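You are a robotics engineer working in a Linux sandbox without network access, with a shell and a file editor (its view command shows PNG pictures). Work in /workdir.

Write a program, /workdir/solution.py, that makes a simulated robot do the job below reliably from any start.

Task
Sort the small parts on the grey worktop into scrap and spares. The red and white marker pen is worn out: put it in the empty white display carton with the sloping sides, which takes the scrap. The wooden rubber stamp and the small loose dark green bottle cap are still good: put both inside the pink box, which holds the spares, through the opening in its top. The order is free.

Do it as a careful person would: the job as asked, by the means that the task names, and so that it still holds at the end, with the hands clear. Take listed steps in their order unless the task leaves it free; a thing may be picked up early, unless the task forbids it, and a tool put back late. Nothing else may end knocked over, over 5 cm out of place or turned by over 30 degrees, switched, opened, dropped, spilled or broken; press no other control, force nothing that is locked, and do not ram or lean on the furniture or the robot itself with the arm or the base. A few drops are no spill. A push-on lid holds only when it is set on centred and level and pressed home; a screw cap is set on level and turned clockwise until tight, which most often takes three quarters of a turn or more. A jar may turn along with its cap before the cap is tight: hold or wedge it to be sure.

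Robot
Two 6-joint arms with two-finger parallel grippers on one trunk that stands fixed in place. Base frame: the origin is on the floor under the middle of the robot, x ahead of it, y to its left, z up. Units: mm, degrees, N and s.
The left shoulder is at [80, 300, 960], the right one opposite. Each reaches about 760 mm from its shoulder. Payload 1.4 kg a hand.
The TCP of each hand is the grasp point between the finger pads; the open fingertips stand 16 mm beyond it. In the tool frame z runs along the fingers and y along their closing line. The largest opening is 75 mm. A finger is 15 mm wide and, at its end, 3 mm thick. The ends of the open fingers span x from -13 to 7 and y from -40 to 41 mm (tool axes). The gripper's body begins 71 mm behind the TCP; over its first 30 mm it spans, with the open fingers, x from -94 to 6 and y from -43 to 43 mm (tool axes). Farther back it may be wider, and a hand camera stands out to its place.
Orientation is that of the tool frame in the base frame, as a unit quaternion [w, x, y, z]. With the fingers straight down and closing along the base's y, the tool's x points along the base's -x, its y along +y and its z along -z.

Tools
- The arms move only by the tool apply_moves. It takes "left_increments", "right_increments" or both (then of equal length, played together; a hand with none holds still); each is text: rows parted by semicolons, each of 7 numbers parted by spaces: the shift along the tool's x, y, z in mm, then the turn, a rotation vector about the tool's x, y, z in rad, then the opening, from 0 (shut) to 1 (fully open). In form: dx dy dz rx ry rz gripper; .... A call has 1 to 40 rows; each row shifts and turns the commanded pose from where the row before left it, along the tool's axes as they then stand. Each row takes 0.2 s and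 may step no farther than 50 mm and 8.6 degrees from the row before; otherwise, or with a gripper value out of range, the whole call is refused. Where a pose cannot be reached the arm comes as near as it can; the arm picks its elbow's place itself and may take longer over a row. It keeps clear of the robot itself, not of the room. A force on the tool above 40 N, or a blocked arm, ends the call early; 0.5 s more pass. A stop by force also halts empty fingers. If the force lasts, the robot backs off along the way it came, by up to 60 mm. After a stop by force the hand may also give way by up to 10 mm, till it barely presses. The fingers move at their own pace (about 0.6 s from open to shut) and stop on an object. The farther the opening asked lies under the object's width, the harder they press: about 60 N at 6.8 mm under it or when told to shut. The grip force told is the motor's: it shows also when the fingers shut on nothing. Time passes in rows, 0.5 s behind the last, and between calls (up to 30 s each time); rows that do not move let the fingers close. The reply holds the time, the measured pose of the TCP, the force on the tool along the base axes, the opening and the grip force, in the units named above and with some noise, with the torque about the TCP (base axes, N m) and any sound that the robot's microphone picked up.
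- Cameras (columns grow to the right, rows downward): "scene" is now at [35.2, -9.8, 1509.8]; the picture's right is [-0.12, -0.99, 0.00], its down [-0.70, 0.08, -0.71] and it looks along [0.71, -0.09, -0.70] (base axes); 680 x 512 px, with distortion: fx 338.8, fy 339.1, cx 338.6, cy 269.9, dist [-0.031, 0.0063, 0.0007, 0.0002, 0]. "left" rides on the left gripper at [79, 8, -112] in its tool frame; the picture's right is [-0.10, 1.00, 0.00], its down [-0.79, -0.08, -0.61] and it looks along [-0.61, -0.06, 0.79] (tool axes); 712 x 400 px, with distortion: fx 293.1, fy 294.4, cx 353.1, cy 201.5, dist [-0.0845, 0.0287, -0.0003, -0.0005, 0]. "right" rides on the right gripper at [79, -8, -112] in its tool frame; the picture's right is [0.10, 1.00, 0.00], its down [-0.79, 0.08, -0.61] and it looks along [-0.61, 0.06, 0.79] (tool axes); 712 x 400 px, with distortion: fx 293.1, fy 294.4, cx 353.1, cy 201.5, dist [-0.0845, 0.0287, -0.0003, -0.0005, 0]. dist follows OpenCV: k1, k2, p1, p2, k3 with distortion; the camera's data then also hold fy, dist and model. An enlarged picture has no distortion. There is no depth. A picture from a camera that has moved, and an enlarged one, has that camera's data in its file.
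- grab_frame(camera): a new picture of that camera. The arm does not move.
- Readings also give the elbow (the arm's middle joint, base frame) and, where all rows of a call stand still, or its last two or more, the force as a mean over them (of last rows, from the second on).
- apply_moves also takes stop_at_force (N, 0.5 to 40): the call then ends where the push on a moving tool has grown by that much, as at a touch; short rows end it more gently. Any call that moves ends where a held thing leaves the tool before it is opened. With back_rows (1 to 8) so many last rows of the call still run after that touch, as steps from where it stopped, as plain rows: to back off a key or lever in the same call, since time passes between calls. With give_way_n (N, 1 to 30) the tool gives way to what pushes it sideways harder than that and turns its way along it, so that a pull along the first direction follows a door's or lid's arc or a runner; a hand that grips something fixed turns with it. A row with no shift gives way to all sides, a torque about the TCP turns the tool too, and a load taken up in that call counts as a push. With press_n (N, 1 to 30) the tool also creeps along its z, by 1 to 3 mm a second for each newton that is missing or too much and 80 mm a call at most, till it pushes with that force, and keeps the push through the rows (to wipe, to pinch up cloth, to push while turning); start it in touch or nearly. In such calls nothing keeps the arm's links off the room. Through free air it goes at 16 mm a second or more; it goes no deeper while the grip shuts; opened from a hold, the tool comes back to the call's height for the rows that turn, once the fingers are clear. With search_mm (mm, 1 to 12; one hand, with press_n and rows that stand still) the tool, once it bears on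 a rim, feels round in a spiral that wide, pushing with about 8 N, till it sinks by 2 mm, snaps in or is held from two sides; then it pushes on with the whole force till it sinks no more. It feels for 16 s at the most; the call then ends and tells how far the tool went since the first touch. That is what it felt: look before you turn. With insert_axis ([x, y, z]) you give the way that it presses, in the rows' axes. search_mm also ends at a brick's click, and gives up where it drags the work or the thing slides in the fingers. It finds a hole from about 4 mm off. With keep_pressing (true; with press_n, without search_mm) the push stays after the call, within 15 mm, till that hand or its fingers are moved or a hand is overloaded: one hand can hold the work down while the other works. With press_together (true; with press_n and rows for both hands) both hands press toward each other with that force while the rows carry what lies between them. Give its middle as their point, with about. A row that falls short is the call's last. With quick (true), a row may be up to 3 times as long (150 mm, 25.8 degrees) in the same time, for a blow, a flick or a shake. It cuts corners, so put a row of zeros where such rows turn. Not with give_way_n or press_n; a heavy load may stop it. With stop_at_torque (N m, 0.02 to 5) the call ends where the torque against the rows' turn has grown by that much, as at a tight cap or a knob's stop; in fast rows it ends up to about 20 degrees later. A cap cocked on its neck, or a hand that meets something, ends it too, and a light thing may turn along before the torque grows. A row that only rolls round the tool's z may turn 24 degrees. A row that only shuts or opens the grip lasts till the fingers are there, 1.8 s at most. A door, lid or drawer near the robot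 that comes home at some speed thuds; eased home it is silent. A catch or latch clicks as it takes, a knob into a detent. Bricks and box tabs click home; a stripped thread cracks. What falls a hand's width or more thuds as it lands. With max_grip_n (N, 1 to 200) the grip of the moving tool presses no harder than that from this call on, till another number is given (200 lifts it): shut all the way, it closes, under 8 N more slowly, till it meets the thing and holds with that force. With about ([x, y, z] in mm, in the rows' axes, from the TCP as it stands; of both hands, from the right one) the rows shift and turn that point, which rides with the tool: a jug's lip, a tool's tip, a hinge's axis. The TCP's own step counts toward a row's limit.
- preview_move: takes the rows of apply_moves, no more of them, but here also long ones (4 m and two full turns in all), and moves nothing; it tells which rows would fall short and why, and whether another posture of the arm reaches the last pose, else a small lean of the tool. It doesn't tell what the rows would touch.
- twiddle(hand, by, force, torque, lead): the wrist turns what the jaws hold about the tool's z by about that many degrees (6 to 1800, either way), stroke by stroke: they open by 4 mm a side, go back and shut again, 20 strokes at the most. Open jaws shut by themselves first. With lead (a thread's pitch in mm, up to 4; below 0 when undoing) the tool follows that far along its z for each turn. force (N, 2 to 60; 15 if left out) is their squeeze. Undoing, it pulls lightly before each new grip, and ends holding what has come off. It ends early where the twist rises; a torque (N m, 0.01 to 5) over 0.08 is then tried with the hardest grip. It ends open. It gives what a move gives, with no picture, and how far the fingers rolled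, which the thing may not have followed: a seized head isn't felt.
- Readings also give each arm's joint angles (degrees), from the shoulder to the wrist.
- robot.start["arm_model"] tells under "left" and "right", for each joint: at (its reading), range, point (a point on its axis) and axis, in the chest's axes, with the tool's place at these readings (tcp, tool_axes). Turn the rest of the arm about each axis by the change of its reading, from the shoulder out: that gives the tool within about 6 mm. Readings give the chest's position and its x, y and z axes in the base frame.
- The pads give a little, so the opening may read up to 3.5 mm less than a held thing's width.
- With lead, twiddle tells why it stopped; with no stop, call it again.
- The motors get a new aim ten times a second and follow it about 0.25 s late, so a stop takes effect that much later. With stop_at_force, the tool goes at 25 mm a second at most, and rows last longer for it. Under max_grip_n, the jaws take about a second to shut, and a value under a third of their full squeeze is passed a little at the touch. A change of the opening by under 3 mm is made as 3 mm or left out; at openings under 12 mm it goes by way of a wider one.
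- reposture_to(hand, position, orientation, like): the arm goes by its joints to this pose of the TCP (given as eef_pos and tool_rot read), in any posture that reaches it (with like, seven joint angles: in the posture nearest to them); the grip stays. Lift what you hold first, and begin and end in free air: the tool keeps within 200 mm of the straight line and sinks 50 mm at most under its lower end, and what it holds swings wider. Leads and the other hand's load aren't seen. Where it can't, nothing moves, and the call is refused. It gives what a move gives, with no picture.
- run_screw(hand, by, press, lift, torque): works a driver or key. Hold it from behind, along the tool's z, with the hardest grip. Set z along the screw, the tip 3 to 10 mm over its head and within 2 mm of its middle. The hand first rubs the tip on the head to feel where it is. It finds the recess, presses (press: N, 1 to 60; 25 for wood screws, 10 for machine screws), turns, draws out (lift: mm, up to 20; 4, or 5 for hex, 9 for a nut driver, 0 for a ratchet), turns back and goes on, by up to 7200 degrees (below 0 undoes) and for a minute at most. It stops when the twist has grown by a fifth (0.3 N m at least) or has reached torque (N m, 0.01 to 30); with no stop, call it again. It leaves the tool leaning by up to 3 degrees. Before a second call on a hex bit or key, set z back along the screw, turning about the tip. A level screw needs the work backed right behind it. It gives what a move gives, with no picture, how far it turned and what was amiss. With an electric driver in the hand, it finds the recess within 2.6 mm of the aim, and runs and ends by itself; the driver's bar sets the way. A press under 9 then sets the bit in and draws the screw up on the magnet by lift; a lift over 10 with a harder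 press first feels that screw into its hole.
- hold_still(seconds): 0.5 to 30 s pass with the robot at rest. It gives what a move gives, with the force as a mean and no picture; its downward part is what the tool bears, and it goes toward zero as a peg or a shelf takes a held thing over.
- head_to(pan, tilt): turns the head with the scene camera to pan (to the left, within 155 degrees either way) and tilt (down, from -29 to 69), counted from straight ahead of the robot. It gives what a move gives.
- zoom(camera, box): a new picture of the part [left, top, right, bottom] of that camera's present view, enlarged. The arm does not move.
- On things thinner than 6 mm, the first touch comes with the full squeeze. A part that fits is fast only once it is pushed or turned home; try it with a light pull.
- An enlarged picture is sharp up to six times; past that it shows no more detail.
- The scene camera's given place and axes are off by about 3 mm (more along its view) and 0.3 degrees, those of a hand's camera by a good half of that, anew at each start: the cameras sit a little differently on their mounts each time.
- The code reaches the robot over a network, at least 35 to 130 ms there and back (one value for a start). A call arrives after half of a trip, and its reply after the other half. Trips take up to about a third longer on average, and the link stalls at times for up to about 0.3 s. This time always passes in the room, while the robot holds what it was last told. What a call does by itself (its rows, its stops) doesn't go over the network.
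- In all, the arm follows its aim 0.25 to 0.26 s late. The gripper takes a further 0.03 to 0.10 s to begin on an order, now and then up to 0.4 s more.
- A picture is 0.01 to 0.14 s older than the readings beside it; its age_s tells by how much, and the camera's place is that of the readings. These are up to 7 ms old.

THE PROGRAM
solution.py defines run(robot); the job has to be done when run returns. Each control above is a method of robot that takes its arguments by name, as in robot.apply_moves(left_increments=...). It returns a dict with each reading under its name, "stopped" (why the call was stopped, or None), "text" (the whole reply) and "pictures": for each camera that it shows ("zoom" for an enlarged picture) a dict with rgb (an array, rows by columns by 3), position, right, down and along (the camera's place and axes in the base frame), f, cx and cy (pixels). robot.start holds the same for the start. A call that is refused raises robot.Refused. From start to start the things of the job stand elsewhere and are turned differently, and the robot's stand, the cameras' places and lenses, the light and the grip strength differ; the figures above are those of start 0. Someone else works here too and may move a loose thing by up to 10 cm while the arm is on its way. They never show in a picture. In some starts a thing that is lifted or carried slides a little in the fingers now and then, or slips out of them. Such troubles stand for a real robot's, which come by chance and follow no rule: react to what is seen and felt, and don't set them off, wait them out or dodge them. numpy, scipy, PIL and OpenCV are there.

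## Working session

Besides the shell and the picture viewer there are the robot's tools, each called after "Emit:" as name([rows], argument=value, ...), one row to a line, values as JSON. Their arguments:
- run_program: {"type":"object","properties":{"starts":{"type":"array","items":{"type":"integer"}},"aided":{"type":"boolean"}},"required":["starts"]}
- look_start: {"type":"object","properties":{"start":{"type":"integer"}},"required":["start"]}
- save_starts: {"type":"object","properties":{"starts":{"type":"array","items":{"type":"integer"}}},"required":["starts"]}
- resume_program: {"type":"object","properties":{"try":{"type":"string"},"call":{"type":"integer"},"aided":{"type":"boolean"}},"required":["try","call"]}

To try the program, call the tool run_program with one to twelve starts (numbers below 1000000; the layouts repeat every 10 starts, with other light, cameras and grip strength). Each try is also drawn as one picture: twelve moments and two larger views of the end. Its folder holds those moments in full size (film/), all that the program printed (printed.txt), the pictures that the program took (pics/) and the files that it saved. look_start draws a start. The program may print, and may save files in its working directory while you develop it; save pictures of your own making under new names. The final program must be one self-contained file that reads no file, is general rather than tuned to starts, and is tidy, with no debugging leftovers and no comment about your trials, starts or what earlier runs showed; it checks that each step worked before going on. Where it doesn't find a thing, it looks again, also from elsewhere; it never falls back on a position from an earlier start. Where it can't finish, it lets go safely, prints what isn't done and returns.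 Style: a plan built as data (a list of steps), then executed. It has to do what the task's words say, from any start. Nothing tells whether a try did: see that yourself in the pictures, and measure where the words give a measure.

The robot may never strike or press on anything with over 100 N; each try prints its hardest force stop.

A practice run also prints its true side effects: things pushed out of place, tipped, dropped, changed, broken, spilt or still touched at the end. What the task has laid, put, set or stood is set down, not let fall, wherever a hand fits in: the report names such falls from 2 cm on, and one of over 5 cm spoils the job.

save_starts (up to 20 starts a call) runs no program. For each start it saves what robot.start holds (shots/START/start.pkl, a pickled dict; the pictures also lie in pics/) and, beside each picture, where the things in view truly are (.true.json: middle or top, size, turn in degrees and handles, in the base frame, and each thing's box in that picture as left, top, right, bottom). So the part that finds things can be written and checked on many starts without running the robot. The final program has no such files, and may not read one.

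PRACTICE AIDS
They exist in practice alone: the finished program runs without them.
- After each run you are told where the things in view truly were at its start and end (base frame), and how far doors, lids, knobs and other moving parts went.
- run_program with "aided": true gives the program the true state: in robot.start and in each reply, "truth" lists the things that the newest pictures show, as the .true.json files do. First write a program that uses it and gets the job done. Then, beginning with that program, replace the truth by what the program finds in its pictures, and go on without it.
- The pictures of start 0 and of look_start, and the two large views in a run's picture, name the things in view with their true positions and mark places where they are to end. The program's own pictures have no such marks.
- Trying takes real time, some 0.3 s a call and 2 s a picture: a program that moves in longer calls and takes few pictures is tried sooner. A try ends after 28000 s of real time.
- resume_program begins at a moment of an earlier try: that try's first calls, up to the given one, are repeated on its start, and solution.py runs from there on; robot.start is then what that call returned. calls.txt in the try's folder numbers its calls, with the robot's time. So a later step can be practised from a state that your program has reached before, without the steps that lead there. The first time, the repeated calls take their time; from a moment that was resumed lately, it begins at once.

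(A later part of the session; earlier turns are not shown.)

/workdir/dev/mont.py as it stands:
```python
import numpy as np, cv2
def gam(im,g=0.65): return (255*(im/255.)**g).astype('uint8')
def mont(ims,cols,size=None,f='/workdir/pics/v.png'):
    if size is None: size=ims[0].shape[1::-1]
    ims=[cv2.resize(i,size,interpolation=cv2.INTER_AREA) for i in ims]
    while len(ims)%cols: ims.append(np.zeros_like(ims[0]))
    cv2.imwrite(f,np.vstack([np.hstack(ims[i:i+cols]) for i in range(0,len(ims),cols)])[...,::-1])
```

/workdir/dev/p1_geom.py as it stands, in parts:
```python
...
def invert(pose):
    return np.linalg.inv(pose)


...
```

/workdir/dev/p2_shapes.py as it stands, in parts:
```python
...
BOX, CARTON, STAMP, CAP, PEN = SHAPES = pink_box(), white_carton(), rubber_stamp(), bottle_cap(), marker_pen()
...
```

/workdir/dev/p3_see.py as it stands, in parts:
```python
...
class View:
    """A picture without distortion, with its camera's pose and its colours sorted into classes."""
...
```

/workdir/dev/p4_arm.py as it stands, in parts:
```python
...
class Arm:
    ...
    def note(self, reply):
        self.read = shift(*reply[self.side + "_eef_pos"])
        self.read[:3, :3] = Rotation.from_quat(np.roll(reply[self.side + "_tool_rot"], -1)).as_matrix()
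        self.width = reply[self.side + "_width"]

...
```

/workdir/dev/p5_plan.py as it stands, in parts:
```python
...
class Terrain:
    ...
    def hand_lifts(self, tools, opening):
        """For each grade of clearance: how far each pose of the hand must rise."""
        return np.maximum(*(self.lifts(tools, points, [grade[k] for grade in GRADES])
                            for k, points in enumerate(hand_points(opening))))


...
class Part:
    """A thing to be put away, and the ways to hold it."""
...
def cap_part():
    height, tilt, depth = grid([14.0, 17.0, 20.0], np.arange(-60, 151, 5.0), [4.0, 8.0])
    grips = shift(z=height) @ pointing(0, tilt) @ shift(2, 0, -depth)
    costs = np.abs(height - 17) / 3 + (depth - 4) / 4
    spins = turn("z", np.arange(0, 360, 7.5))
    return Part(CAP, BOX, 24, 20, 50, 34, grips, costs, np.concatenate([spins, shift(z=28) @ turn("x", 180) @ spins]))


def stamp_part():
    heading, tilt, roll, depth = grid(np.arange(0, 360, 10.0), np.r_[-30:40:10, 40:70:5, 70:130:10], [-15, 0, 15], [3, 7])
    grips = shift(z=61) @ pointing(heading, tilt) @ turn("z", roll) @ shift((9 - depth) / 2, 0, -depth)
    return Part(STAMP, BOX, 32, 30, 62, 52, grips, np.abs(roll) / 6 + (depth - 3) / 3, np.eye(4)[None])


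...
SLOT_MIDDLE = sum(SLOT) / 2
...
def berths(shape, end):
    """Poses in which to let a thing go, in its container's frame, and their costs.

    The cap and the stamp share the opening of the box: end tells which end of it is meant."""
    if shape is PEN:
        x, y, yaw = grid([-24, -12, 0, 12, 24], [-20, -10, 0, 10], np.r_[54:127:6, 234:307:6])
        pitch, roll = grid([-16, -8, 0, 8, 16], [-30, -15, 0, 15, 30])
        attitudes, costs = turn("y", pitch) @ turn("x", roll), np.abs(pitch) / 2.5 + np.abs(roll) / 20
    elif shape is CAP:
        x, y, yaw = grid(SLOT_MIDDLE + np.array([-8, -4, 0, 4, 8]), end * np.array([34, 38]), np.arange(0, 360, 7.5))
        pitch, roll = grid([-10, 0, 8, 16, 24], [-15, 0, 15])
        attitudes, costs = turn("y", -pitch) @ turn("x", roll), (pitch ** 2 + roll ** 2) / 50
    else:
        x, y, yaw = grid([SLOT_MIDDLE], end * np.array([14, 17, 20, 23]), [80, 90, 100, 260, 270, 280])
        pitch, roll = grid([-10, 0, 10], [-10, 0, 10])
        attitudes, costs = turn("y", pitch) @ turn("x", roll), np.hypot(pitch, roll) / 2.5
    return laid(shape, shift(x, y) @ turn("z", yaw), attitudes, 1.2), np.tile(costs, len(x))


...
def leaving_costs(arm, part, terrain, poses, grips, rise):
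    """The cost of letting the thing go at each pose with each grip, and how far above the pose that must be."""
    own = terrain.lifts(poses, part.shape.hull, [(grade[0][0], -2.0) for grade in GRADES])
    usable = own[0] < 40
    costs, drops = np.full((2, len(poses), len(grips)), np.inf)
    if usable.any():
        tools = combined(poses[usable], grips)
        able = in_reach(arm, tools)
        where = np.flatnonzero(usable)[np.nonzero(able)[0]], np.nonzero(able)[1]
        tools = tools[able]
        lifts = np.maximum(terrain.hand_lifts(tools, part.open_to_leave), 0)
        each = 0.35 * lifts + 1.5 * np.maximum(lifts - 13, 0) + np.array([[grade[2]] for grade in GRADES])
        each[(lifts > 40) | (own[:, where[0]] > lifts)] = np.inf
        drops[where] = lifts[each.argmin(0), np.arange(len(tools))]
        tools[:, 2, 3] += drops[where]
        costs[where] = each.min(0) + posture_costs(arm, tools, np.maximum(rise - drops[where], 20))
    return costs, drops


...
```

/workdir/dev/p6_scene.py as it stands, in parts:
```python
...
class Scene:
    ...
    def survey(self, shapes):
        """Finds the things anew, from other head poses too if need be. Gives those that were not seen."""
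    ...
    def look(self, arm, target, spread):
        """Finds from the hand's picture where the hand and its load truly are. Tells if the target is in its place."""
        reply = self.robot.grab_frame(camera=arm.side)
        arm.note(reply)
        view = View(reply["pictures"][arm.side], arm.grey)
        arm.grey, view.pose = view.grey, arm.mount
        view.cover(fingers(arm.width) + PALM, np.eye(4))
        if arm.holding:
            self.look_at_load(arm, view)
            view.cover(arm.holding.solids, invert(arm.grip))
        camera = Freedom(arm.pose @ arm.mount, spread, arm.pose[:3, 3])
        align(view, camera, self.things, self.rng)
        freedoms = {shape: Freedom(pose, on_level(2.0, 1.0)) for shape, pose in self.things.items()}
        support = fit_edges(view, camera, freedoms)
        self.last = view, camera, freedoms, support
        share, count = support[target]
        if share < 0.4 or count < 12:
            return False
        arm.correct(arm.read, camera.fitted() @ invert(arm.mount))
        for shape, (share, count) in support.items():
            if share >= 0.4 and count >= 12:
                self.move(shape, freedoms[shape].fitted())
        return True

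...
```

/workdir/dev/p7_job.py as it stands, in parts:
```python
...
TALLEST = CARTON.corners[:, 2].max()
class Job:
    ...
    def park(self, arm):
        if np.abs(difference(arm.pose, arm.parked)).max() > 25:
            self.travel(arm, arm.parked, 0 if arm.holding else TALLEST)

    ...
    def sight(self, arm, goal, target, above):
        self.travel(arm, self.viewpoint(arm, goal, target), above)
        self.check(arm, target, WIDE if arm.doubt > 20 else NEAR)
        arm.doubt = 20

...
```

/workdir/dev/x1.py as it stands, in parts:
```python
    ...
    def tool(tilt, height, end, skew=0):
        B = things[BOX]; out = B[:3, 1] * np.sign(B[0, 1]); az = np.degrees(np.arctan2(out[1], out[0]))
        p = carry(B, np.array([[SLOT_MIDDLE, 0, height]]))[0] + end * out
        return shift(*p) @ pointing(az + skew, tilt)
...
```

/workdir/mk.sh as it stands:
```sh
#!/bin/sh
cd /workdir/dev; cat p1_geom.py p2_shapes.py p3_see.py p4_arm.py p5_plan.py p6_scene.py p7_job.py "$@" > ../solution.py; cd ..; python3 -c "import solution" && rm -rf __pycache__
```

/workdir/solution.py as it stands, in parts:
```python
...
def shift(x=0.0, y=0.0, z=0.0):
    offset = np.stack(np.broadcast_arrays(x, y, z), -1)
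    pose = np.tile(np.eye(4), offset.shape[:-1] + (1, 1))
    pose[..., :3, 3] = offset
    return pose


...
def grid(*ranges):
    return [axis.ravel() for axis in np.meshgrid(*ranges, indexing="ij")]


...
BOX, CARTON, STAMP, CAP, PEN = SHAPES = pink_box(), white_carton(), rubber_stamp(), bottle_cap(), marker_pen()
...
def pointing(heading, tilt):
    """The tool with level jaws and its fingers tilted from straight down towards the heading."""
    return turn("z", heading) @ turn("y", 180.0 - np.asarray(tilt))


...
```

Emit:
run_program(starts=[0])

```text
start 0: the program crashed; ended at 30 s after 13 calls; force stops 0; side effects: none; picture: runs/006_start0/film.png
truly, at the start (base frame, mm): rubber stamp middle [438.0, 158.0, 909.0], turned -127.0 degrees; pink sweets box middle [608.0, 73.0, 897.0], turned 104.0 degrees; marker pen middle [433.0, -86.0, 879.0], turned -148.0 degrees; display carton middle [616.0, -218.0, 917.0], turned -83.0 degrees; lid middle [450.0, -226.0, 884.0], turned -90.0 degrees; sponge middle [445.0, 605.0, 956.0]; spray bottle middle [530.0, 510.0, 1075.0], turned 10.0 degrees; spray bottle trigger middle [494.0, 504.0, 1165.0], turned to -0.0 degrees (shut 0.0, open 20.0); microfibre cloth middle [611.0, -562.0, 873.0], its own corners [[434.0, -404.0, 873.0], [455.0, -727.0, 874.0], [777.0, -713.0, 873.0], [757.0, -391.0, 875.0]], 100% lying open; cleaning cupboard drawer middle [587.0, -561.0, 740.0], slid to 0.0 (shut 0.0, open 445.0); top side unit drawer middle [587.0, -10.0, 744.0], slid to 0.0 (shut 0.0, open 445.0)
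truly, at the end (base frame, mm): rubber stamp middle [438.0, 158.0, 909.0], turned -127.0 degrees; pink sweets box middle [596.0, 162.0, 897.0], turned 103.0 degrees; marker pen middle [433.0, -86.0, 879.0], turned -148.0 degrees; display carton middle [616.0, -218.0, 917.0], turned -83.0 degrees; lid middle [450.0, -226.0, 884.0], turned -90.0 degrees; barcode scanner middle [780.0, 144.0, 966.0], turned -80.0 degrees; top side unit drawer middle [587.0, -10.0, 744.0], slid to 0.0 (shut 0.0, open 445.0); returns pad middle [865.0, 42.0, 873.0], turned -90.0 degrees; ink pad middle [800.0, -206.0, 878.0], turned -90.0 degrees; second side unit drawer middle [587.0, -10.0, 609.0], slid to 0.0 (shut 0.0, open 445.0); spray bottle middle [530.0, 510.0, 1075.0], turned 10.0 degrees
truly, parts that move: spray bottle trigger turns from 0 (shut) to 20 (open) degrees: -0 at the start, -0 to -0 on the way, -0 at the end; cleaning cupboard drawer slides from 0 (shut) to 445 (open) mm: 0 at the start, 0 to 0 on the way, 0 at the end; top side unit drawer slides from 0 (shut) to 445 (open) mm: 0 at the start, 0 to 0 on the way, 0 at the end; barcode scanner trigger turns from 0 (shut) to 12 (open) degrees: -0 at the start, -0 to -0 on the way, -0 at the end; second side unit drawer slides from 0 (shut) to 445 (open) mm: 0 at the start, 0 to 0 on the way, 0 at the end
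missing []
pink box [620.7  77.6 870. ] 103.78494340321643
white carton [ 628.7 -219.   870. ] -83.80252336689529
rubber stamp [449.2 163.  870. ] 53.413133444867384
bottle cap [ 460.2 -225.2  870. ] -1.6857906228635648
marker pen [444.9 -83.9 879. ] -148.46963048861645
    call 11 rows 2 [220.1, 389.9, 1019.2] F [1.3, 0.1, 1.4] w 14.0 0.0
    call 12 rows 35 [604.5, 100.6, 985.7] F [-13.7, 6.4, -5.8] w 14.0 0.1
Traceback (most recent call last):
  File "solution.py", line 1325, in run
    job.sight(arm, tool(tilt, 54, 10, skew), BOX, TALLEST)
    ~~~~~~~~~^^^^^^^^^^^^^^^^^^^^^^^^^^^^^^^^^^^^^^^^^^^^^
  File "solution.py", line 1249, in sight
    self.check(arm, target, WIDE if arm.doubt > 20 else NEAR)
    ~~~~~~~~~~^^^^^^^^^^^^^^^^^^^^^^^^^^^^^^^^^^^^^^^^^^^^^^^
  File "solution.py", line 1244, in check
    if not self.scene.look(arm, target, spread):
           ~~~~~~~~~~~~~~~^^^^^^^^^^^^^^^^^^^^^
  File "solution.py", line 1288, in look
    ok = _look(self, arm, target, spread); view, cam, fr, sup = self.last; COUNT[0] += 1
  File "solution.py", line 1142, in look
    arm.note(reply)
    ~~~~~~~~^^^^^^^
  File "solution.py", line 611, in note
    self.read = shift(*reply[self.side + "_eef_pos"])
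                       ~~~~~^^^^^^^^^^^^^^^^^^^^^^^^
KeyError: 'left_eef_pos'
```

```bash
cd /workdir; python3 - <<'E'
s=open('dev/p6_scene.py').read()
s=s.replace('''        reply = self.robot.grab_frame(camera=arm.side)
        arm.note(reply)
        view = View(reply["pictures"][arm.side], arm.grey)
        arm.grey, view.pose = view.grey, arm.mount
''','''        view = View(self.robot.grab_frame(camera=arm.side)["pictures"][arm.side], arm.grey)
        arm.grey, arm.read, view.pose = view.grey, view.pose @ invert(arm.mount), arm.mount
''')
open('dev/p6_scene.py','w').write(s)
s=open('dev/x1.py').read()
s=s.replace('''            job.sight(arm, tool(tilt, 54, 10, skew), BOX, TALLEST)
''','''            try: job.sight(arm, tool(tilt, 54, 10, skew), BOX, TALLEST)
            except Trouble as e:
                print(e); job.park(arm); job.scene.survey(SHAPES); things = job.scene.things
                job.sight(arm, tool(tilt, 54, 10, skew), BOX, TALLEST)
''')
open('dev/x1.py','w').write(s)
E
./mk.sh dbg.py x1.py
```

```text
(no output)
```

Emit:
run_program(starts=[0], aided=true)

```text
start 0: the program ran to its end; ended at 179 s after 100 calls; force stops 0; side effects: chews box was pushed out of place; picture: runs/007_start0/film.png
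truly, at the start (base frame, mm): rubber stamp middle [438.0, 158.0, 909.0], turned -127.0 degrees; pink sweets box middle [608.0, 73.0, 897.0], turned 104.0 degrees; marker pen middle [433.0, -86.0, 879.0], turned -148.0 degrees; display carton middle [616.0, -218.0, 917.0], turned -83.0 degrees; lid middle [450.0, -226.0, 884.0], turned -90.0 degrees; sponge middle [445.0, 605.0, 956.0]; spray bottle middle [530.0, 510.0, 1075.0], turned 10.0 degrees; spray bottle trigger middle [494.0, 504.0, 1165.0], turned to -0.0 degrees (shut 0.0, open 20.0); microfibre cloth middle [611.0, -562.0, 873.0], its own corners [[434.0, -404.0, 873.0], [455.0, -727.0, 874.0], [777.0, -713.0, 873.0], [757.0, -391.0, 875.0]], 100% lying open; cleaning cupboard drawer middle [587.0, -561.0, 740.0], slid to 0.0 (shut 0.0, open 445.0); top side unit drawer middle [587.0, -10.0, 744.0], slid to 0.0 (shut 0.0, open 445.0)
truly, at the end (base frame, mm): rubber stamp middle [438.0, 158.0, 909.0], turned -127.0 degrees; pink sweets box middle [637.0, 9.0, 897.0], turned 104.0 degrees; marker pen middle [433.0, -86.0, 879.0], turned -148.0 degrees; display carton middle [616.0, -218.0, 917.0], turned -83.0 degrees; lid middle [450.0, -226.0, 884.0], turned -90.0 degrees; sponge middle [445.0, 605.0, 956.0]; spray bottle trigger middle [494.0, 504.0, 1165.0], turned to -0.0 degrees (shut 0.0, open 20.0); spray bottle middle [530.0, 510.0, 1075.0], turned 10.0 degrees
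truly, parts that move: spray bottle trigger turns from 0 (shut) to 20 (open) degrees: -0 at the start, -0 to -0 on the way, -0 at the end; cleaning cupboard drawer slides from 0 (shut) to 445 (open) mm: 0 at the start, 0 to 0 on the way, 0 at the end; top side unit drawer slides from 0 (shut) to 445 (open) mm: 0 at the start, 0 to 0 on the way, 0 at the end; barcode scanner trigger turns from 0 (shut) to 12 (open) degrees: -0 at the start, -0 to -0 on the way, -0 at the end; second side unit drawer slides from 0 (shut) to 445 (open) mm: 0 at the start, 0 to 0 on the way, 0 at the end; third side unit drawer slides from 0 (shut) to 445 (open) mm: 0 at the start, 0 to 0 on the way, 0 at the end

    call 53 rows 2 [620.1, 18.2, 934.4] F [3.8, -1.4, 1.3] w 46.8 0.1
    call 54 rows 2 [620.1, 18.2, 934.5] F [2.8, -1.8, 2.8] w 46.9 0.0
  look 6 left pink box False [628.2  20.5 931.2] tilt 44 az 0 yz -3 step [-0.6  1.  -2.1 -0.1 -0.3 -0. ] box 0.16/185 car 0.69/46 
height 50 [44.6 10.4 61.2] tilt 44 az -103 yz -3 width 46.9
    call 56 rows 2 [620.2, 17.6, 940.2] F [-1.4, 1.2, 0.8] w 10.8 0.1
    call 57 rows 2 [620.2, 17.6, 940.2] F [-2.0, 1.5, 0.5] w 10.8 0.1
    call 63 rows 2 [619.1, 17.3, 934.5] F [-0.8, 0.3, 1.0] w 51.1 0.1
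    call 64 rows 2 [619.1, 17.3, 934.5] F [-1.1, 0.9, 1.3] w 51.2 0.1
  look 7 left pink box False [627.4  19.8 930.9] tilt 44 az 0 yz -2 step [ 0.5 -0.1 -0.6 -0.  -0.3  0.1] box 0.10/182 car 0.77/47 
height 40 [44.  11.3 60.9] tilt 44 az -103 yz -2 width 51.2
    call 66 rows 2 [618.9, 17.9, 933.3] F [-2.1, 1.2, 0.5] w 12.2 0.2
    call 67 rows 2 [618.9, 17.9, 933.3] F [-1.6, 1.0, 1.3] w 12.2 0.1
    call 73 rows 2 [619.6, 18.1, 927.2] F [-1.8, 1.4, 1.3] w 39.5 0.1
    call 74 rows 2 [619.7, 18.1, 927.3] F [-2.5, 1.5, 1.5] w 39.5 0.0
  look 8 left pink box False [627.7  20.3 923.6] tilt 43 az 1 yz -2 step [-0.8  1.1 -1.5 -0.2 -0.4 -0. ] box 0.20/190 car 0.68/48 
height 32 [44.5 10.9 53.6] tilt 43 az -102 yz -2 width 39.5
    call 76 rows 2 [620.2, 17.4, 926.7] F [0.4, 0.4, 0.8] w 12.5 0.0
    call 77 rows 2 [620.2, 17.4, 926.7] F [-1.4, 0.9, 0.9] w 12.5 0.1
    call 84 rows 2 [621.5, 17.3, 927.8] F [0.7, -0.5, 3.1] w 36.7 0.0
    call 85 rows 2 [621.5, 17.3, 927.8] F [1.3, -1.1, 3.4] w 36.8 0.1
  look 9 left pink box False [629.3  19.4 924.2] tilt 44 az 1 yz -2 step [ 0.1  0.5 -0.2  0.1 -0.2  0.1] box 0.04/192 car 0.63/45 
height 24 [43.2  9.6 54.2] tilt 44 az -102 yz -2 width 36.8
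    call 87 rows 2 [618.8, 17.5, 913.5] F [1.4, -1.0, 1.6] w 12.7 0.0
    call 88 rows 2 [618.7, 17.5, 913.5] F [1.5, -0.3, 0.5] w 12.7 0.2
    call 94 rows 2 [621.2, 17.2, 920.1] F [-2.4, 1.8, 0.6] w 34.1 0.0
    call 95 rows 2 [621.3, 16.8, 919.6] F [-4.4, 2.4, 2.1] w 34.2 0.1
  look 10 left pink box False [629.7  19.5 915.8] tilt 43 az 1 yz -1 step [-0.4  0.3 -0.3 -0.1 -0.3 -0.2] box 0.05/188 car 0.67/45 
height 18 [43.3  9.2 45.8] tilt 43 az -102 yz -1 width 34.2
    call 97 rows 2 [618.3, 16.3, 907.5] F [-1.2, 0.4, 0.1] w 13.3 0.1
    call 98 rows 2 [618.3, 16.3, 907.5] F [-1.8, 1.1, 0.1] w 13.3 0.1
    call 99 rows 40 [213.0, 388.1, 1024.6] F [1.3, 0.2, 2.3] w 13.3 0.0
    call 100 rows 1 [213.0, 388.1, 1024.6] F [1.4, 0.7, 2.8] w 13.3 0.1
```

```bash
cd /workdir; cat runs/007_start0/printed.txt | cut -c1-220 | head -60; cat > dev/m.py <<'E'
import sys,glob,cv2; sys.path.insert(0,'/workdir/dev')
from mont import *
d=sys.argv[1]; ims=[cv2.imread(f'{d}/look{int(k):02d}.jpg')[...,::-1] for k in sys.argv[2:]]
mont(ims,2 if len(ims)>1 else 1)
E
python3 dev/m.py runs/007_start0 1 2 3 4 5 8
```

```text
missing []
pink box [620.7  77.6 870. ] 103.78634981625491
white carton [ 628.6 -219.   870. ] -83.79602666286347
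rubber stamp [449.2 163.  870. ] 53.39575471221907
bottle cap [ 460.2 -225.2  870. ] -1.6807036172845573
marker pen [445.  -83.9 879. ] -148.47477506382336
    call 11 rows 2 [219.9, 389.8, 1019.0] F [1.3, 0.6, 1.5] w 14.0 0.1
    call 12 rows 35 [605.0, 99.7, 985.8] F [2.4, -1.8, 1.4] w 14.0 0.0
  look 1 left pink box False [605.1  99.5 986.1] tilt 40 az 3 yz 0 step [  6.8  28.6 -12.8   4.3  -1.4   1.5] box 0.34/161 
the pink box is not where it was
    call 14 rows 36 [219.2, 390.1, 1020.2] F [1.7, 1.3, 2.2] w 14.0 0.0
    call 21 rows 40 [635.4, 3.2, 987.9] F [0.9, -0.1, 0.8] w 14.0 0.1
    call 22 rows 1 [635.3, 3.2, 987.7] F [0.4, 0.1, 0.9] w 14.0 0.0
  look 2 left pink box True [640.6   2.  986.8] tilt 54 az -1 yz -5 step [ 4.7 -0.7 -0.5  2.8  0.4 -0.6] box 0.74/118 car 0.56/50 
    call 24 rows 6 [648.8, 4.4, 960.3] F [-1.2, -0.3, 0.1] w 14.0 0.0
  look 3 left pink box True [655.7   5.6 956.6] tilt 55 az -4 yz -9 step [ 2.3  2.4 -3.2 -1.8 -0.3 -0.3] box 0.79/161 car 0.28/39 
    call 26 rows 12 [641.5, 6.2, 956.0] F [-4.9, 2.5, 0.1] w 14.0 0.1
    call 27 rows 10 [635.6, 10.3, 940.6] F [3.1, -1.3, -0.9] w 14.0 0.0
    call 28 rows 8 [634.5, 10.9, 948.2] F [-2.0, 1.5, -1.6] w 14.0 0.1
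    call 29 rows 9 [633.4, 11.3, 954.1] F [-0.2, -0.3, 0.4] w 14.0 0.1
    call 30 rows 9 [630.5, 13.2, 941.1] F [4.8, -2.4, -1.4] w 14.0 0.0
    call 31 rows 8 [629.9, 13.2, 943.9] F [0.8, -0.5, -0.3] w 14.0 0.0
    call 32 rows 8 [629.5, 14.2, 941.2] F [2.9, -1.1, -0.1] w 14.0 0.1
    call 33 rows 8 [627.8, 14.8, 941.4] F [0.8, -0.2, -1.1] w 14.0 0.1
  look 4 left pink box True [635.8  16.9 937.8] tilt 46 az 0 yz -4 step [ 0.9  0.9  0.4 -0.1 -0.   0.2] box 0.89/184 car 0.23/45 
    call 35 rows 7 [627.3, 15.3, 943.0] F [-3.6, 2.3, -1.3] w 14.0 0.0
    call 36 rows 7 [626.3, 15.1, 940.4] F [2.5, -1.5, 0.0] w 13.9 0.0
    call 37 rows 7 [626.0, 15.6, 940.7] F [1.9, -0.4, 0.7] w 14.0 0.2
    call 38 rows 7 [625.0, 15.3, 941.9] F [2.8, -1.7, 0.5] w 14.0 0.0
    call 43 rows 2 [622.5, 16.4, 944.0] F [-3.8, 2.9, -0.3] w 75.0 0.0
    call 44 rows 2 [622.5, 16.4, 944.0] F [-3.4, 2.6, 0.4] w 75.0 0.1
  look 5 left pink box False [630.5  18.6 940.7] tilt 45 az 0 yz -4 step [ 0.   0.   0.4  0.4 -0.3 -0.1] box 0.25/188 car 0.50/49 
height 60 [42.1  8.7 70.7] tilt 45 az -104 yz -4 width 75.0
    call 46 rows 2 [622.1, 17.0, 943.2] F [-0.2, 0.4, 1.3] w 12.0 0.1
    call 47 rows 2 [622.1, 17.0, 943.1] F [1.2, 0.0, 0.2] w 12.0 0.1
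    call 53 rows 2 [620.1, 18.2, 934.4] F [3.8, -1.4, 1.3] w 46.8 0.1
    call 54 rows 2 [620.1, 18.2, 934.5] F [2.8, -1.8, 2.8] w 46.9 0.0
  look 6 left pink box False [628.2  20.5 931.2] tilt 44 az 0 yz -3 step [-0.6  1.  -2.1 -0.1 -0.3 -0. ] box 0.16/185 car 0.69/46 
height 50 [44.6 10.4 61.2] tilt 44 az -103 yz -3 width 46.9
    call 56 rows 2 [620.2, 17.6, 940.2] F [-1.4, 1.2, 0.8] w 10.8 0.1
    call 57 rows 2 [620.2, 17.6, 940.2] F [-2.0, 1.5, 0.5] w 10.8 0.1
    call 63 rows 2 [619.1, 17.3, 934.5] F [-0.8, 0.3, 1.0] w 51.1 0.1
    call 64 rows 2 [619.1, 17.3, 934.5] F [-1.1, 0.9, 1.3] w 51.2 0.1
  look 7 left pink box False [627.4  19.8 930.9] tilt 44 az 0 yz -2 step [ 0.5 -0.1 -0.6 -0.  -0.3  0.1] box 0.10/182 car 0.77/47 
height 40 [44.  11.3 60.9] tilt 44 az -103 yz -2 width 51.2
    call 66 rows 2 [618.9, 17.9, 933.3] F [-2.1, 1.2, 0.5] w 12.2 0.2
    call 67 rows 2 [618.9, 17.9, 933.3] F [-1.6, 1.0, 1.3] w 12.2 0.1
    call 73 rows 2 [619.6, 18.1, 927.2] F [-1.8, 1.4, 1.3] w 39.5 0.1
    call 74 rows 2 [619.7, 18.1, 927.3] F [-2.5, 1.5, 1.5] w 39.5 0.0
  look 8 left pink box False [627.7  20.3 923.6] tilt 43 az 1 yz -2 step [-0.8  1.1 -1.5 -0.2 -0.4 -0. ] box 0.20/190 car 0.68/48 
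height 32 [44.5 10.9 53.6] tilt 43 az -102 yz -2 width 39.5
    call 76 rows 2 [620.2, 17.4, 926.7] F [0.4, 0.4, 0.8] w 12.5 0.0
    call 77 rows 2 [620.2, 17.4, 926.7] F [-1.4, 0.9, 0.9] w 12.5 0.1
    call 84 rows 2 [621.5, 17.3, 927.8] F [0.7, -0.5, 3.1] w 36.7 0.0
    call 85 rows 2 [621.5, 17.3, 927.8] F [1.3, -1.1, 3.4] w 36.8 0.1
  look 9 left pink box False [629.3  19.4 924.2] tilt 44 az 1 yz -2 step [ 0.1  0.5 -0.2  0.1 -0.2  0.1] box 0.04/192 car 0.63/45 
height 24 [43.2  9.6 54.2] tilt 44 az -102 yz -2 width 36.8
    call 87 rows 2 [618.8, 17.5, 913.5] F [1.4, -1.0, 1.6] w 12.7 0.0
    call 88 rows 2 [618.7, 17.5, 913.5] F [1.5, -0.3, 0.5] w 12.7 0.2
    call 94 rows 2 [621.2, 17.2, 920.1] F [-2.4, 1.8, 0.6] w 34.1 0.0
```

View /workdir/pics/v.png

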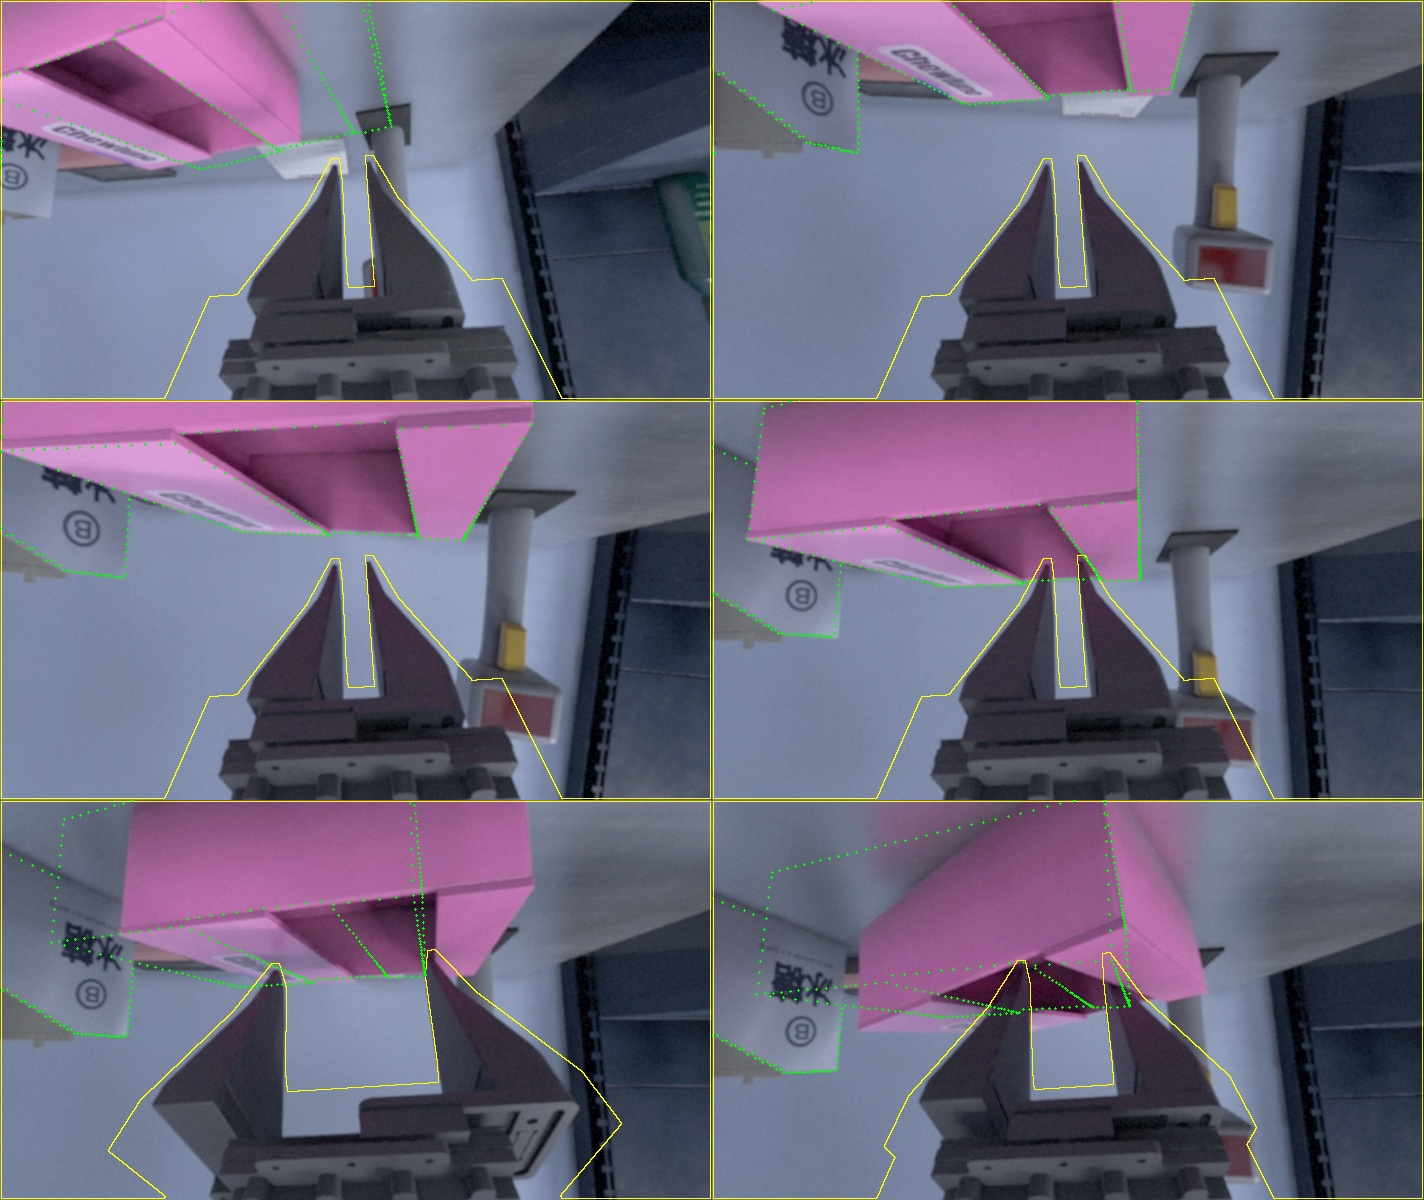

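```bash
cd /workdir
python3 - <<'E'
s=open('dev/p5_plan.py').read()
s=s.replace('''    height, tilt, depth = grid([14.0, 17.0, 20.0], np.arange(-60, 151, 5.0), [4.0, 8.0])
    grips = shift(z=height) @ pointing(0, tilt) @ shift(2, 0, -depth)
    costs = np.abs(height - 17) / 3 + (depth - 4) / 4
''','''    height, tilt, depth = grid([14.0, 19.0, 22.0], np.arange(-60, 151, 5.0), [5.0, 8.0])
    grips = shift(z=height) @ pointing(0, tilt) @ shift(1, 0, -depth)
    costs = ((height - 17) / 4) ** 2 + (depth - 5) / 2
''')
s=s.replace('Part(CAP, BOX, 24, 20, 50, 34,','Part(CAP, BOX, 24, 15, 50, 30,').replace('Part(STAMP, BOX, 32, 30, 62, 52,','Part(STAMP, BOX, 32, 30, 62, 45,')
s=s.replace('''grid(SLOT_MIDDLE + np.array([-8, -4, 0, 4, 8]), end * np.array([34, 38]), np.arange(0, 360, 7.5))
        pitch, roll = grid([-10, 0, 8, 16, 24], [-15, 0, 15])''','''grid(SLOT_MIDDLE + np.arange(-10, 11, 2), end * np.array([24, 31, 38]), np.arange(0, 360, 7.5))
        pitch, roll = grid([-8, 0, 8, 16], [-12, 0, 12])''')
s=s.replace("end * np.array([14, 17, 20, 23])","end * np.array([17, 20, 23])")
s=s.replace("terrain.hand_lifts(tools, part.open_to_leave)","terrain.hand_lifts(tools, part.open_to_leave - 6)")
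open('dev/p5_plan.py','w').write(s)
E
time python3 dev/tp.py 0 1 2 3 4 5 6 7 8 9 2>&1 | cut -c1-200
```

```text
[ 29. -18. 110.  78.   0.  -1.] 8.617542743050862 8.526512829121202e-14
[-29. -18. 110.  78.  -0.   1.] 8.617542743050862 8.526512829121202e-14
0 21s
    marker pen right white carton 0 cost 1.1 take 1.1 tilt 29 az 31 yz 0 room 61 -> [ 616. -218.] tilt 29 az 6 yz 0 room 21 leave 0.0 drop 0 tip 0
    rubber stamp left pink box -1 cost 2.2 take 0.1 tilt 50 az -7 yz 0 room 41 -> [620.  97.] tilt 50 az -36 yz 0 room 31 leave 2.1 drop 0 tip 0
    bottle cap left pink box 1 cost 19.4 take 4.5 tilt 50 az -52 yz 0 room 12 -> [571.  85.] tilt 42 az 13 yz 0 room 28 leave 13.6 drop 15 tip 8
1 30s
    marker pen right white carton 0 cost 13.6 take 3.8 tilt 25 az 23 yz 0 room 56 -> [ 641. -237.] tilt 38 az 54 yz -29 room 12 leave 8.3 drop 13 tip 30
    rubber stamp left pink box 1 cost 4.4 take 2.2 tilt 65 az 26 yz 0 room 27 -> [669.  30.] tilt 65 az -43 yz 0 room 24 leave 2.2 drop 0 tip 0
    bottle cap right pink box -1 cost 30.1 take 3.1 tilt 50 az 7 yz 0 room 44 -> [630.  38.] tilt 57 az 12 yz 0 room 20 leave 25.8 drop 22 tip 8
2 18s
    marker pen right white carton 0 cost 6.6 take 0.8 tilt 25 az 0 yz 0 room 27 -> [ 591. -173.] tilt 28 az -37 yz 14 room 16 leave 5.1 drop 4 tip 15
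    rubber stamp left pink box 1 cost 4.5 take 0.9 tilt 60 az 26 yz 0 room 29 -> [643.  11.] tilt 60 az -53 yz 0 room 17 leave 2.5 drop 0 tip 0
    bottle cap right pink box -1 cost 25.1 take 3.1 tilt 40 az 7 yz 0 room 44 -> [604.  15.] tilt 48 az 4 yz 0 room 14 leave 18.1 drop 17 tip 8
3 30s
    marker pen right white carton 0 cost 8.6 take 1.1 tilt 15 az 43 yz 0 room 17 -> [ 655. -299.] tilt 33 az 3 yz 29 room 13 leave 6.0 drop 6 tip 30
    rubber stamp left pink box -1 cost 5.0 take 1.3 tilt 65 az -26 yz 0 room 52 -> [706.  64.] tilt 65 az -17 yz 0 room 18 leave 3.5 drop 4 tip 0
    bottle cap right pink box 1 cost 41.9 take 3.1 tilt 50 az 0 yz 0 room 43 -> [668.  72.] tilt 65 az 25 yz 0 room 14 leave 33.2 drop 26 tip 16
4 9s
    marker pen right white carton 0 cost 14.3 take 1.0 tilt 25 az -12 yz 0 room 49 -> [ 662. -157.] tilt 50 az -4 yz -28 room 16 leave 5.4 drop 9 tip 34
    rubber stamp left pink box -1 cost 2.7 take 0.5 tilt 40 az -84 yz 0 room 28 -> [561.  57.] tilt 40 az -3 yz 0 room 26 leave 2.2 drop 0 tip 0
    bottle cap right pink box 1 cost 15.7 take 1.6 tilt 40 az 0 yz 0 room 55 -> [556.  19.] tilt 41 az 0 yz 12 room 21 leave 11.0 drop 14 tip 12
5 8s
    rubber stamp left pink box -1 cost 2.0 take 0.0 tilt 54 az -2 yz 0 room 49 -> [671. 211.] tilt 54 az -12 yz 0 room 33 leave 2.0 drop 0 tip 0
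    marker pen left white carton 0 cost 8.0 take 1.3 tilt 29 az -61 yz 0 room 53 -> [640.  46.] tilt 47 az 6 yz -29 room 23 leave 2.0 drop 3 tip 31
    bottle cap left pink box 1 cost 16.2 take 1.6 tilt 50 az -37 yz 0 room 50 -> [688. 250.] tilt 50 az -12 yz 0 room 23 leave 14.6 drop 16 tip 0
6 16s
    marker pen left white carton 0 cost 28.4 take 11.5 tilt 34 az -75 yz 0 room 14 -> [660.  -7.] tilt 58 az -25 yz 28 room 13 leave 9.0 drop 8 tip 34
    rubber stamp left pink box -1 cost 3.5 take 1.1 tilt 45 az 50 yz 0 room 31 -> [616. 293.] tilt 45 az -35 yz 0 room 29 leave 2.4 drop 0 tip 0
    bottle cap left pink box 1 cost 11.9 take 0.3 tilt 34 az -37 yz 0 room 20 -> [579. 283.] tilt 29 az -54 yz 11 room 25 leave 7.5 drop 13 tip 14
7 15s
    marker pen left None 0 cost 30.5 take 1.3 tilt 25 az -82 yz 0 room 35 -> [470. -10.] tilt 25 az 0 yz 0 room 20 leave 0.3 drop 0 tip 0
    marker pen right white carton 0 cost 13.0 take 0.8 tilt 20 az 0 yz 0 room 17 -> [ 651. -100.] tilt 40 az 13 yz 29 room 16 leave 7.5 drop 5 tip 31
    rubber stamp left pink box -1 cost 2.5 take 0.3 tilt 40 az 26 yz 0 room 48 -> [583. 128.] tilt 40 az -44 yz 0 room 27 leave 2.2 drop 0 tip 0
    bottle cap left pink box 1 cost 11.3 take 0.3 tilt 50 az -45 yz 0 room 32 -> [547.  97.] tilt 42 az -61 yz 0 room 39 leave 9.7 drop 12 tip 8
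8 11s
    marker pen right white carton 0 cost 5.7 take 1.7 tilt 29 az 84 yz 0 room 38 -> [ 623. -171.] tilt 33 az 49 yz -14 room 15 leave 3.3 drop 6 tip 15
    rubber stamp left pink box -1 cost 2.4 take 0.1 tilt 50 az -34 yz 0 room 45 -> [611.  83.] tilt 50 az 5 yz 0 room 26 leave 2.3 drop 0 tip 0
    bottle cap left pink box 1 cost 19.8 take 4.9 tilt 50 az -52 yz 0 room 12 -> [582. 124.] tilt 42 az -54 yz 0 room 30 leave 13.6 drop 15 tip 8
9 9s
    marker pen right white carton 0 cost 7.4 take 1.1 tilt 25 az 87 yz 0 room 19 -> [ 612. -191.] tilt 28 az -15 yz 14 room 16 leave 5.6 drop 7 tip 15
    rubber stamp left pink box -1 cost 3.0 take 0.7 tilt 45 az -67 yz 0 room 36 -> [597. 131.] tilt 45 az 7 yz 0 room 31 leave 2.2 drop 0 tip 0
    bottle cap left pink box 1 cost 12.9 take 2.8 tilt 50 az -52 yz 0 room 13 -> [626. 169.] tilt 42 az -24 yz 0 room 27 leave 8.8 drop 11 tip 8
real	2m49.277s
user	5m10.750s
sys	0m11.196s
```

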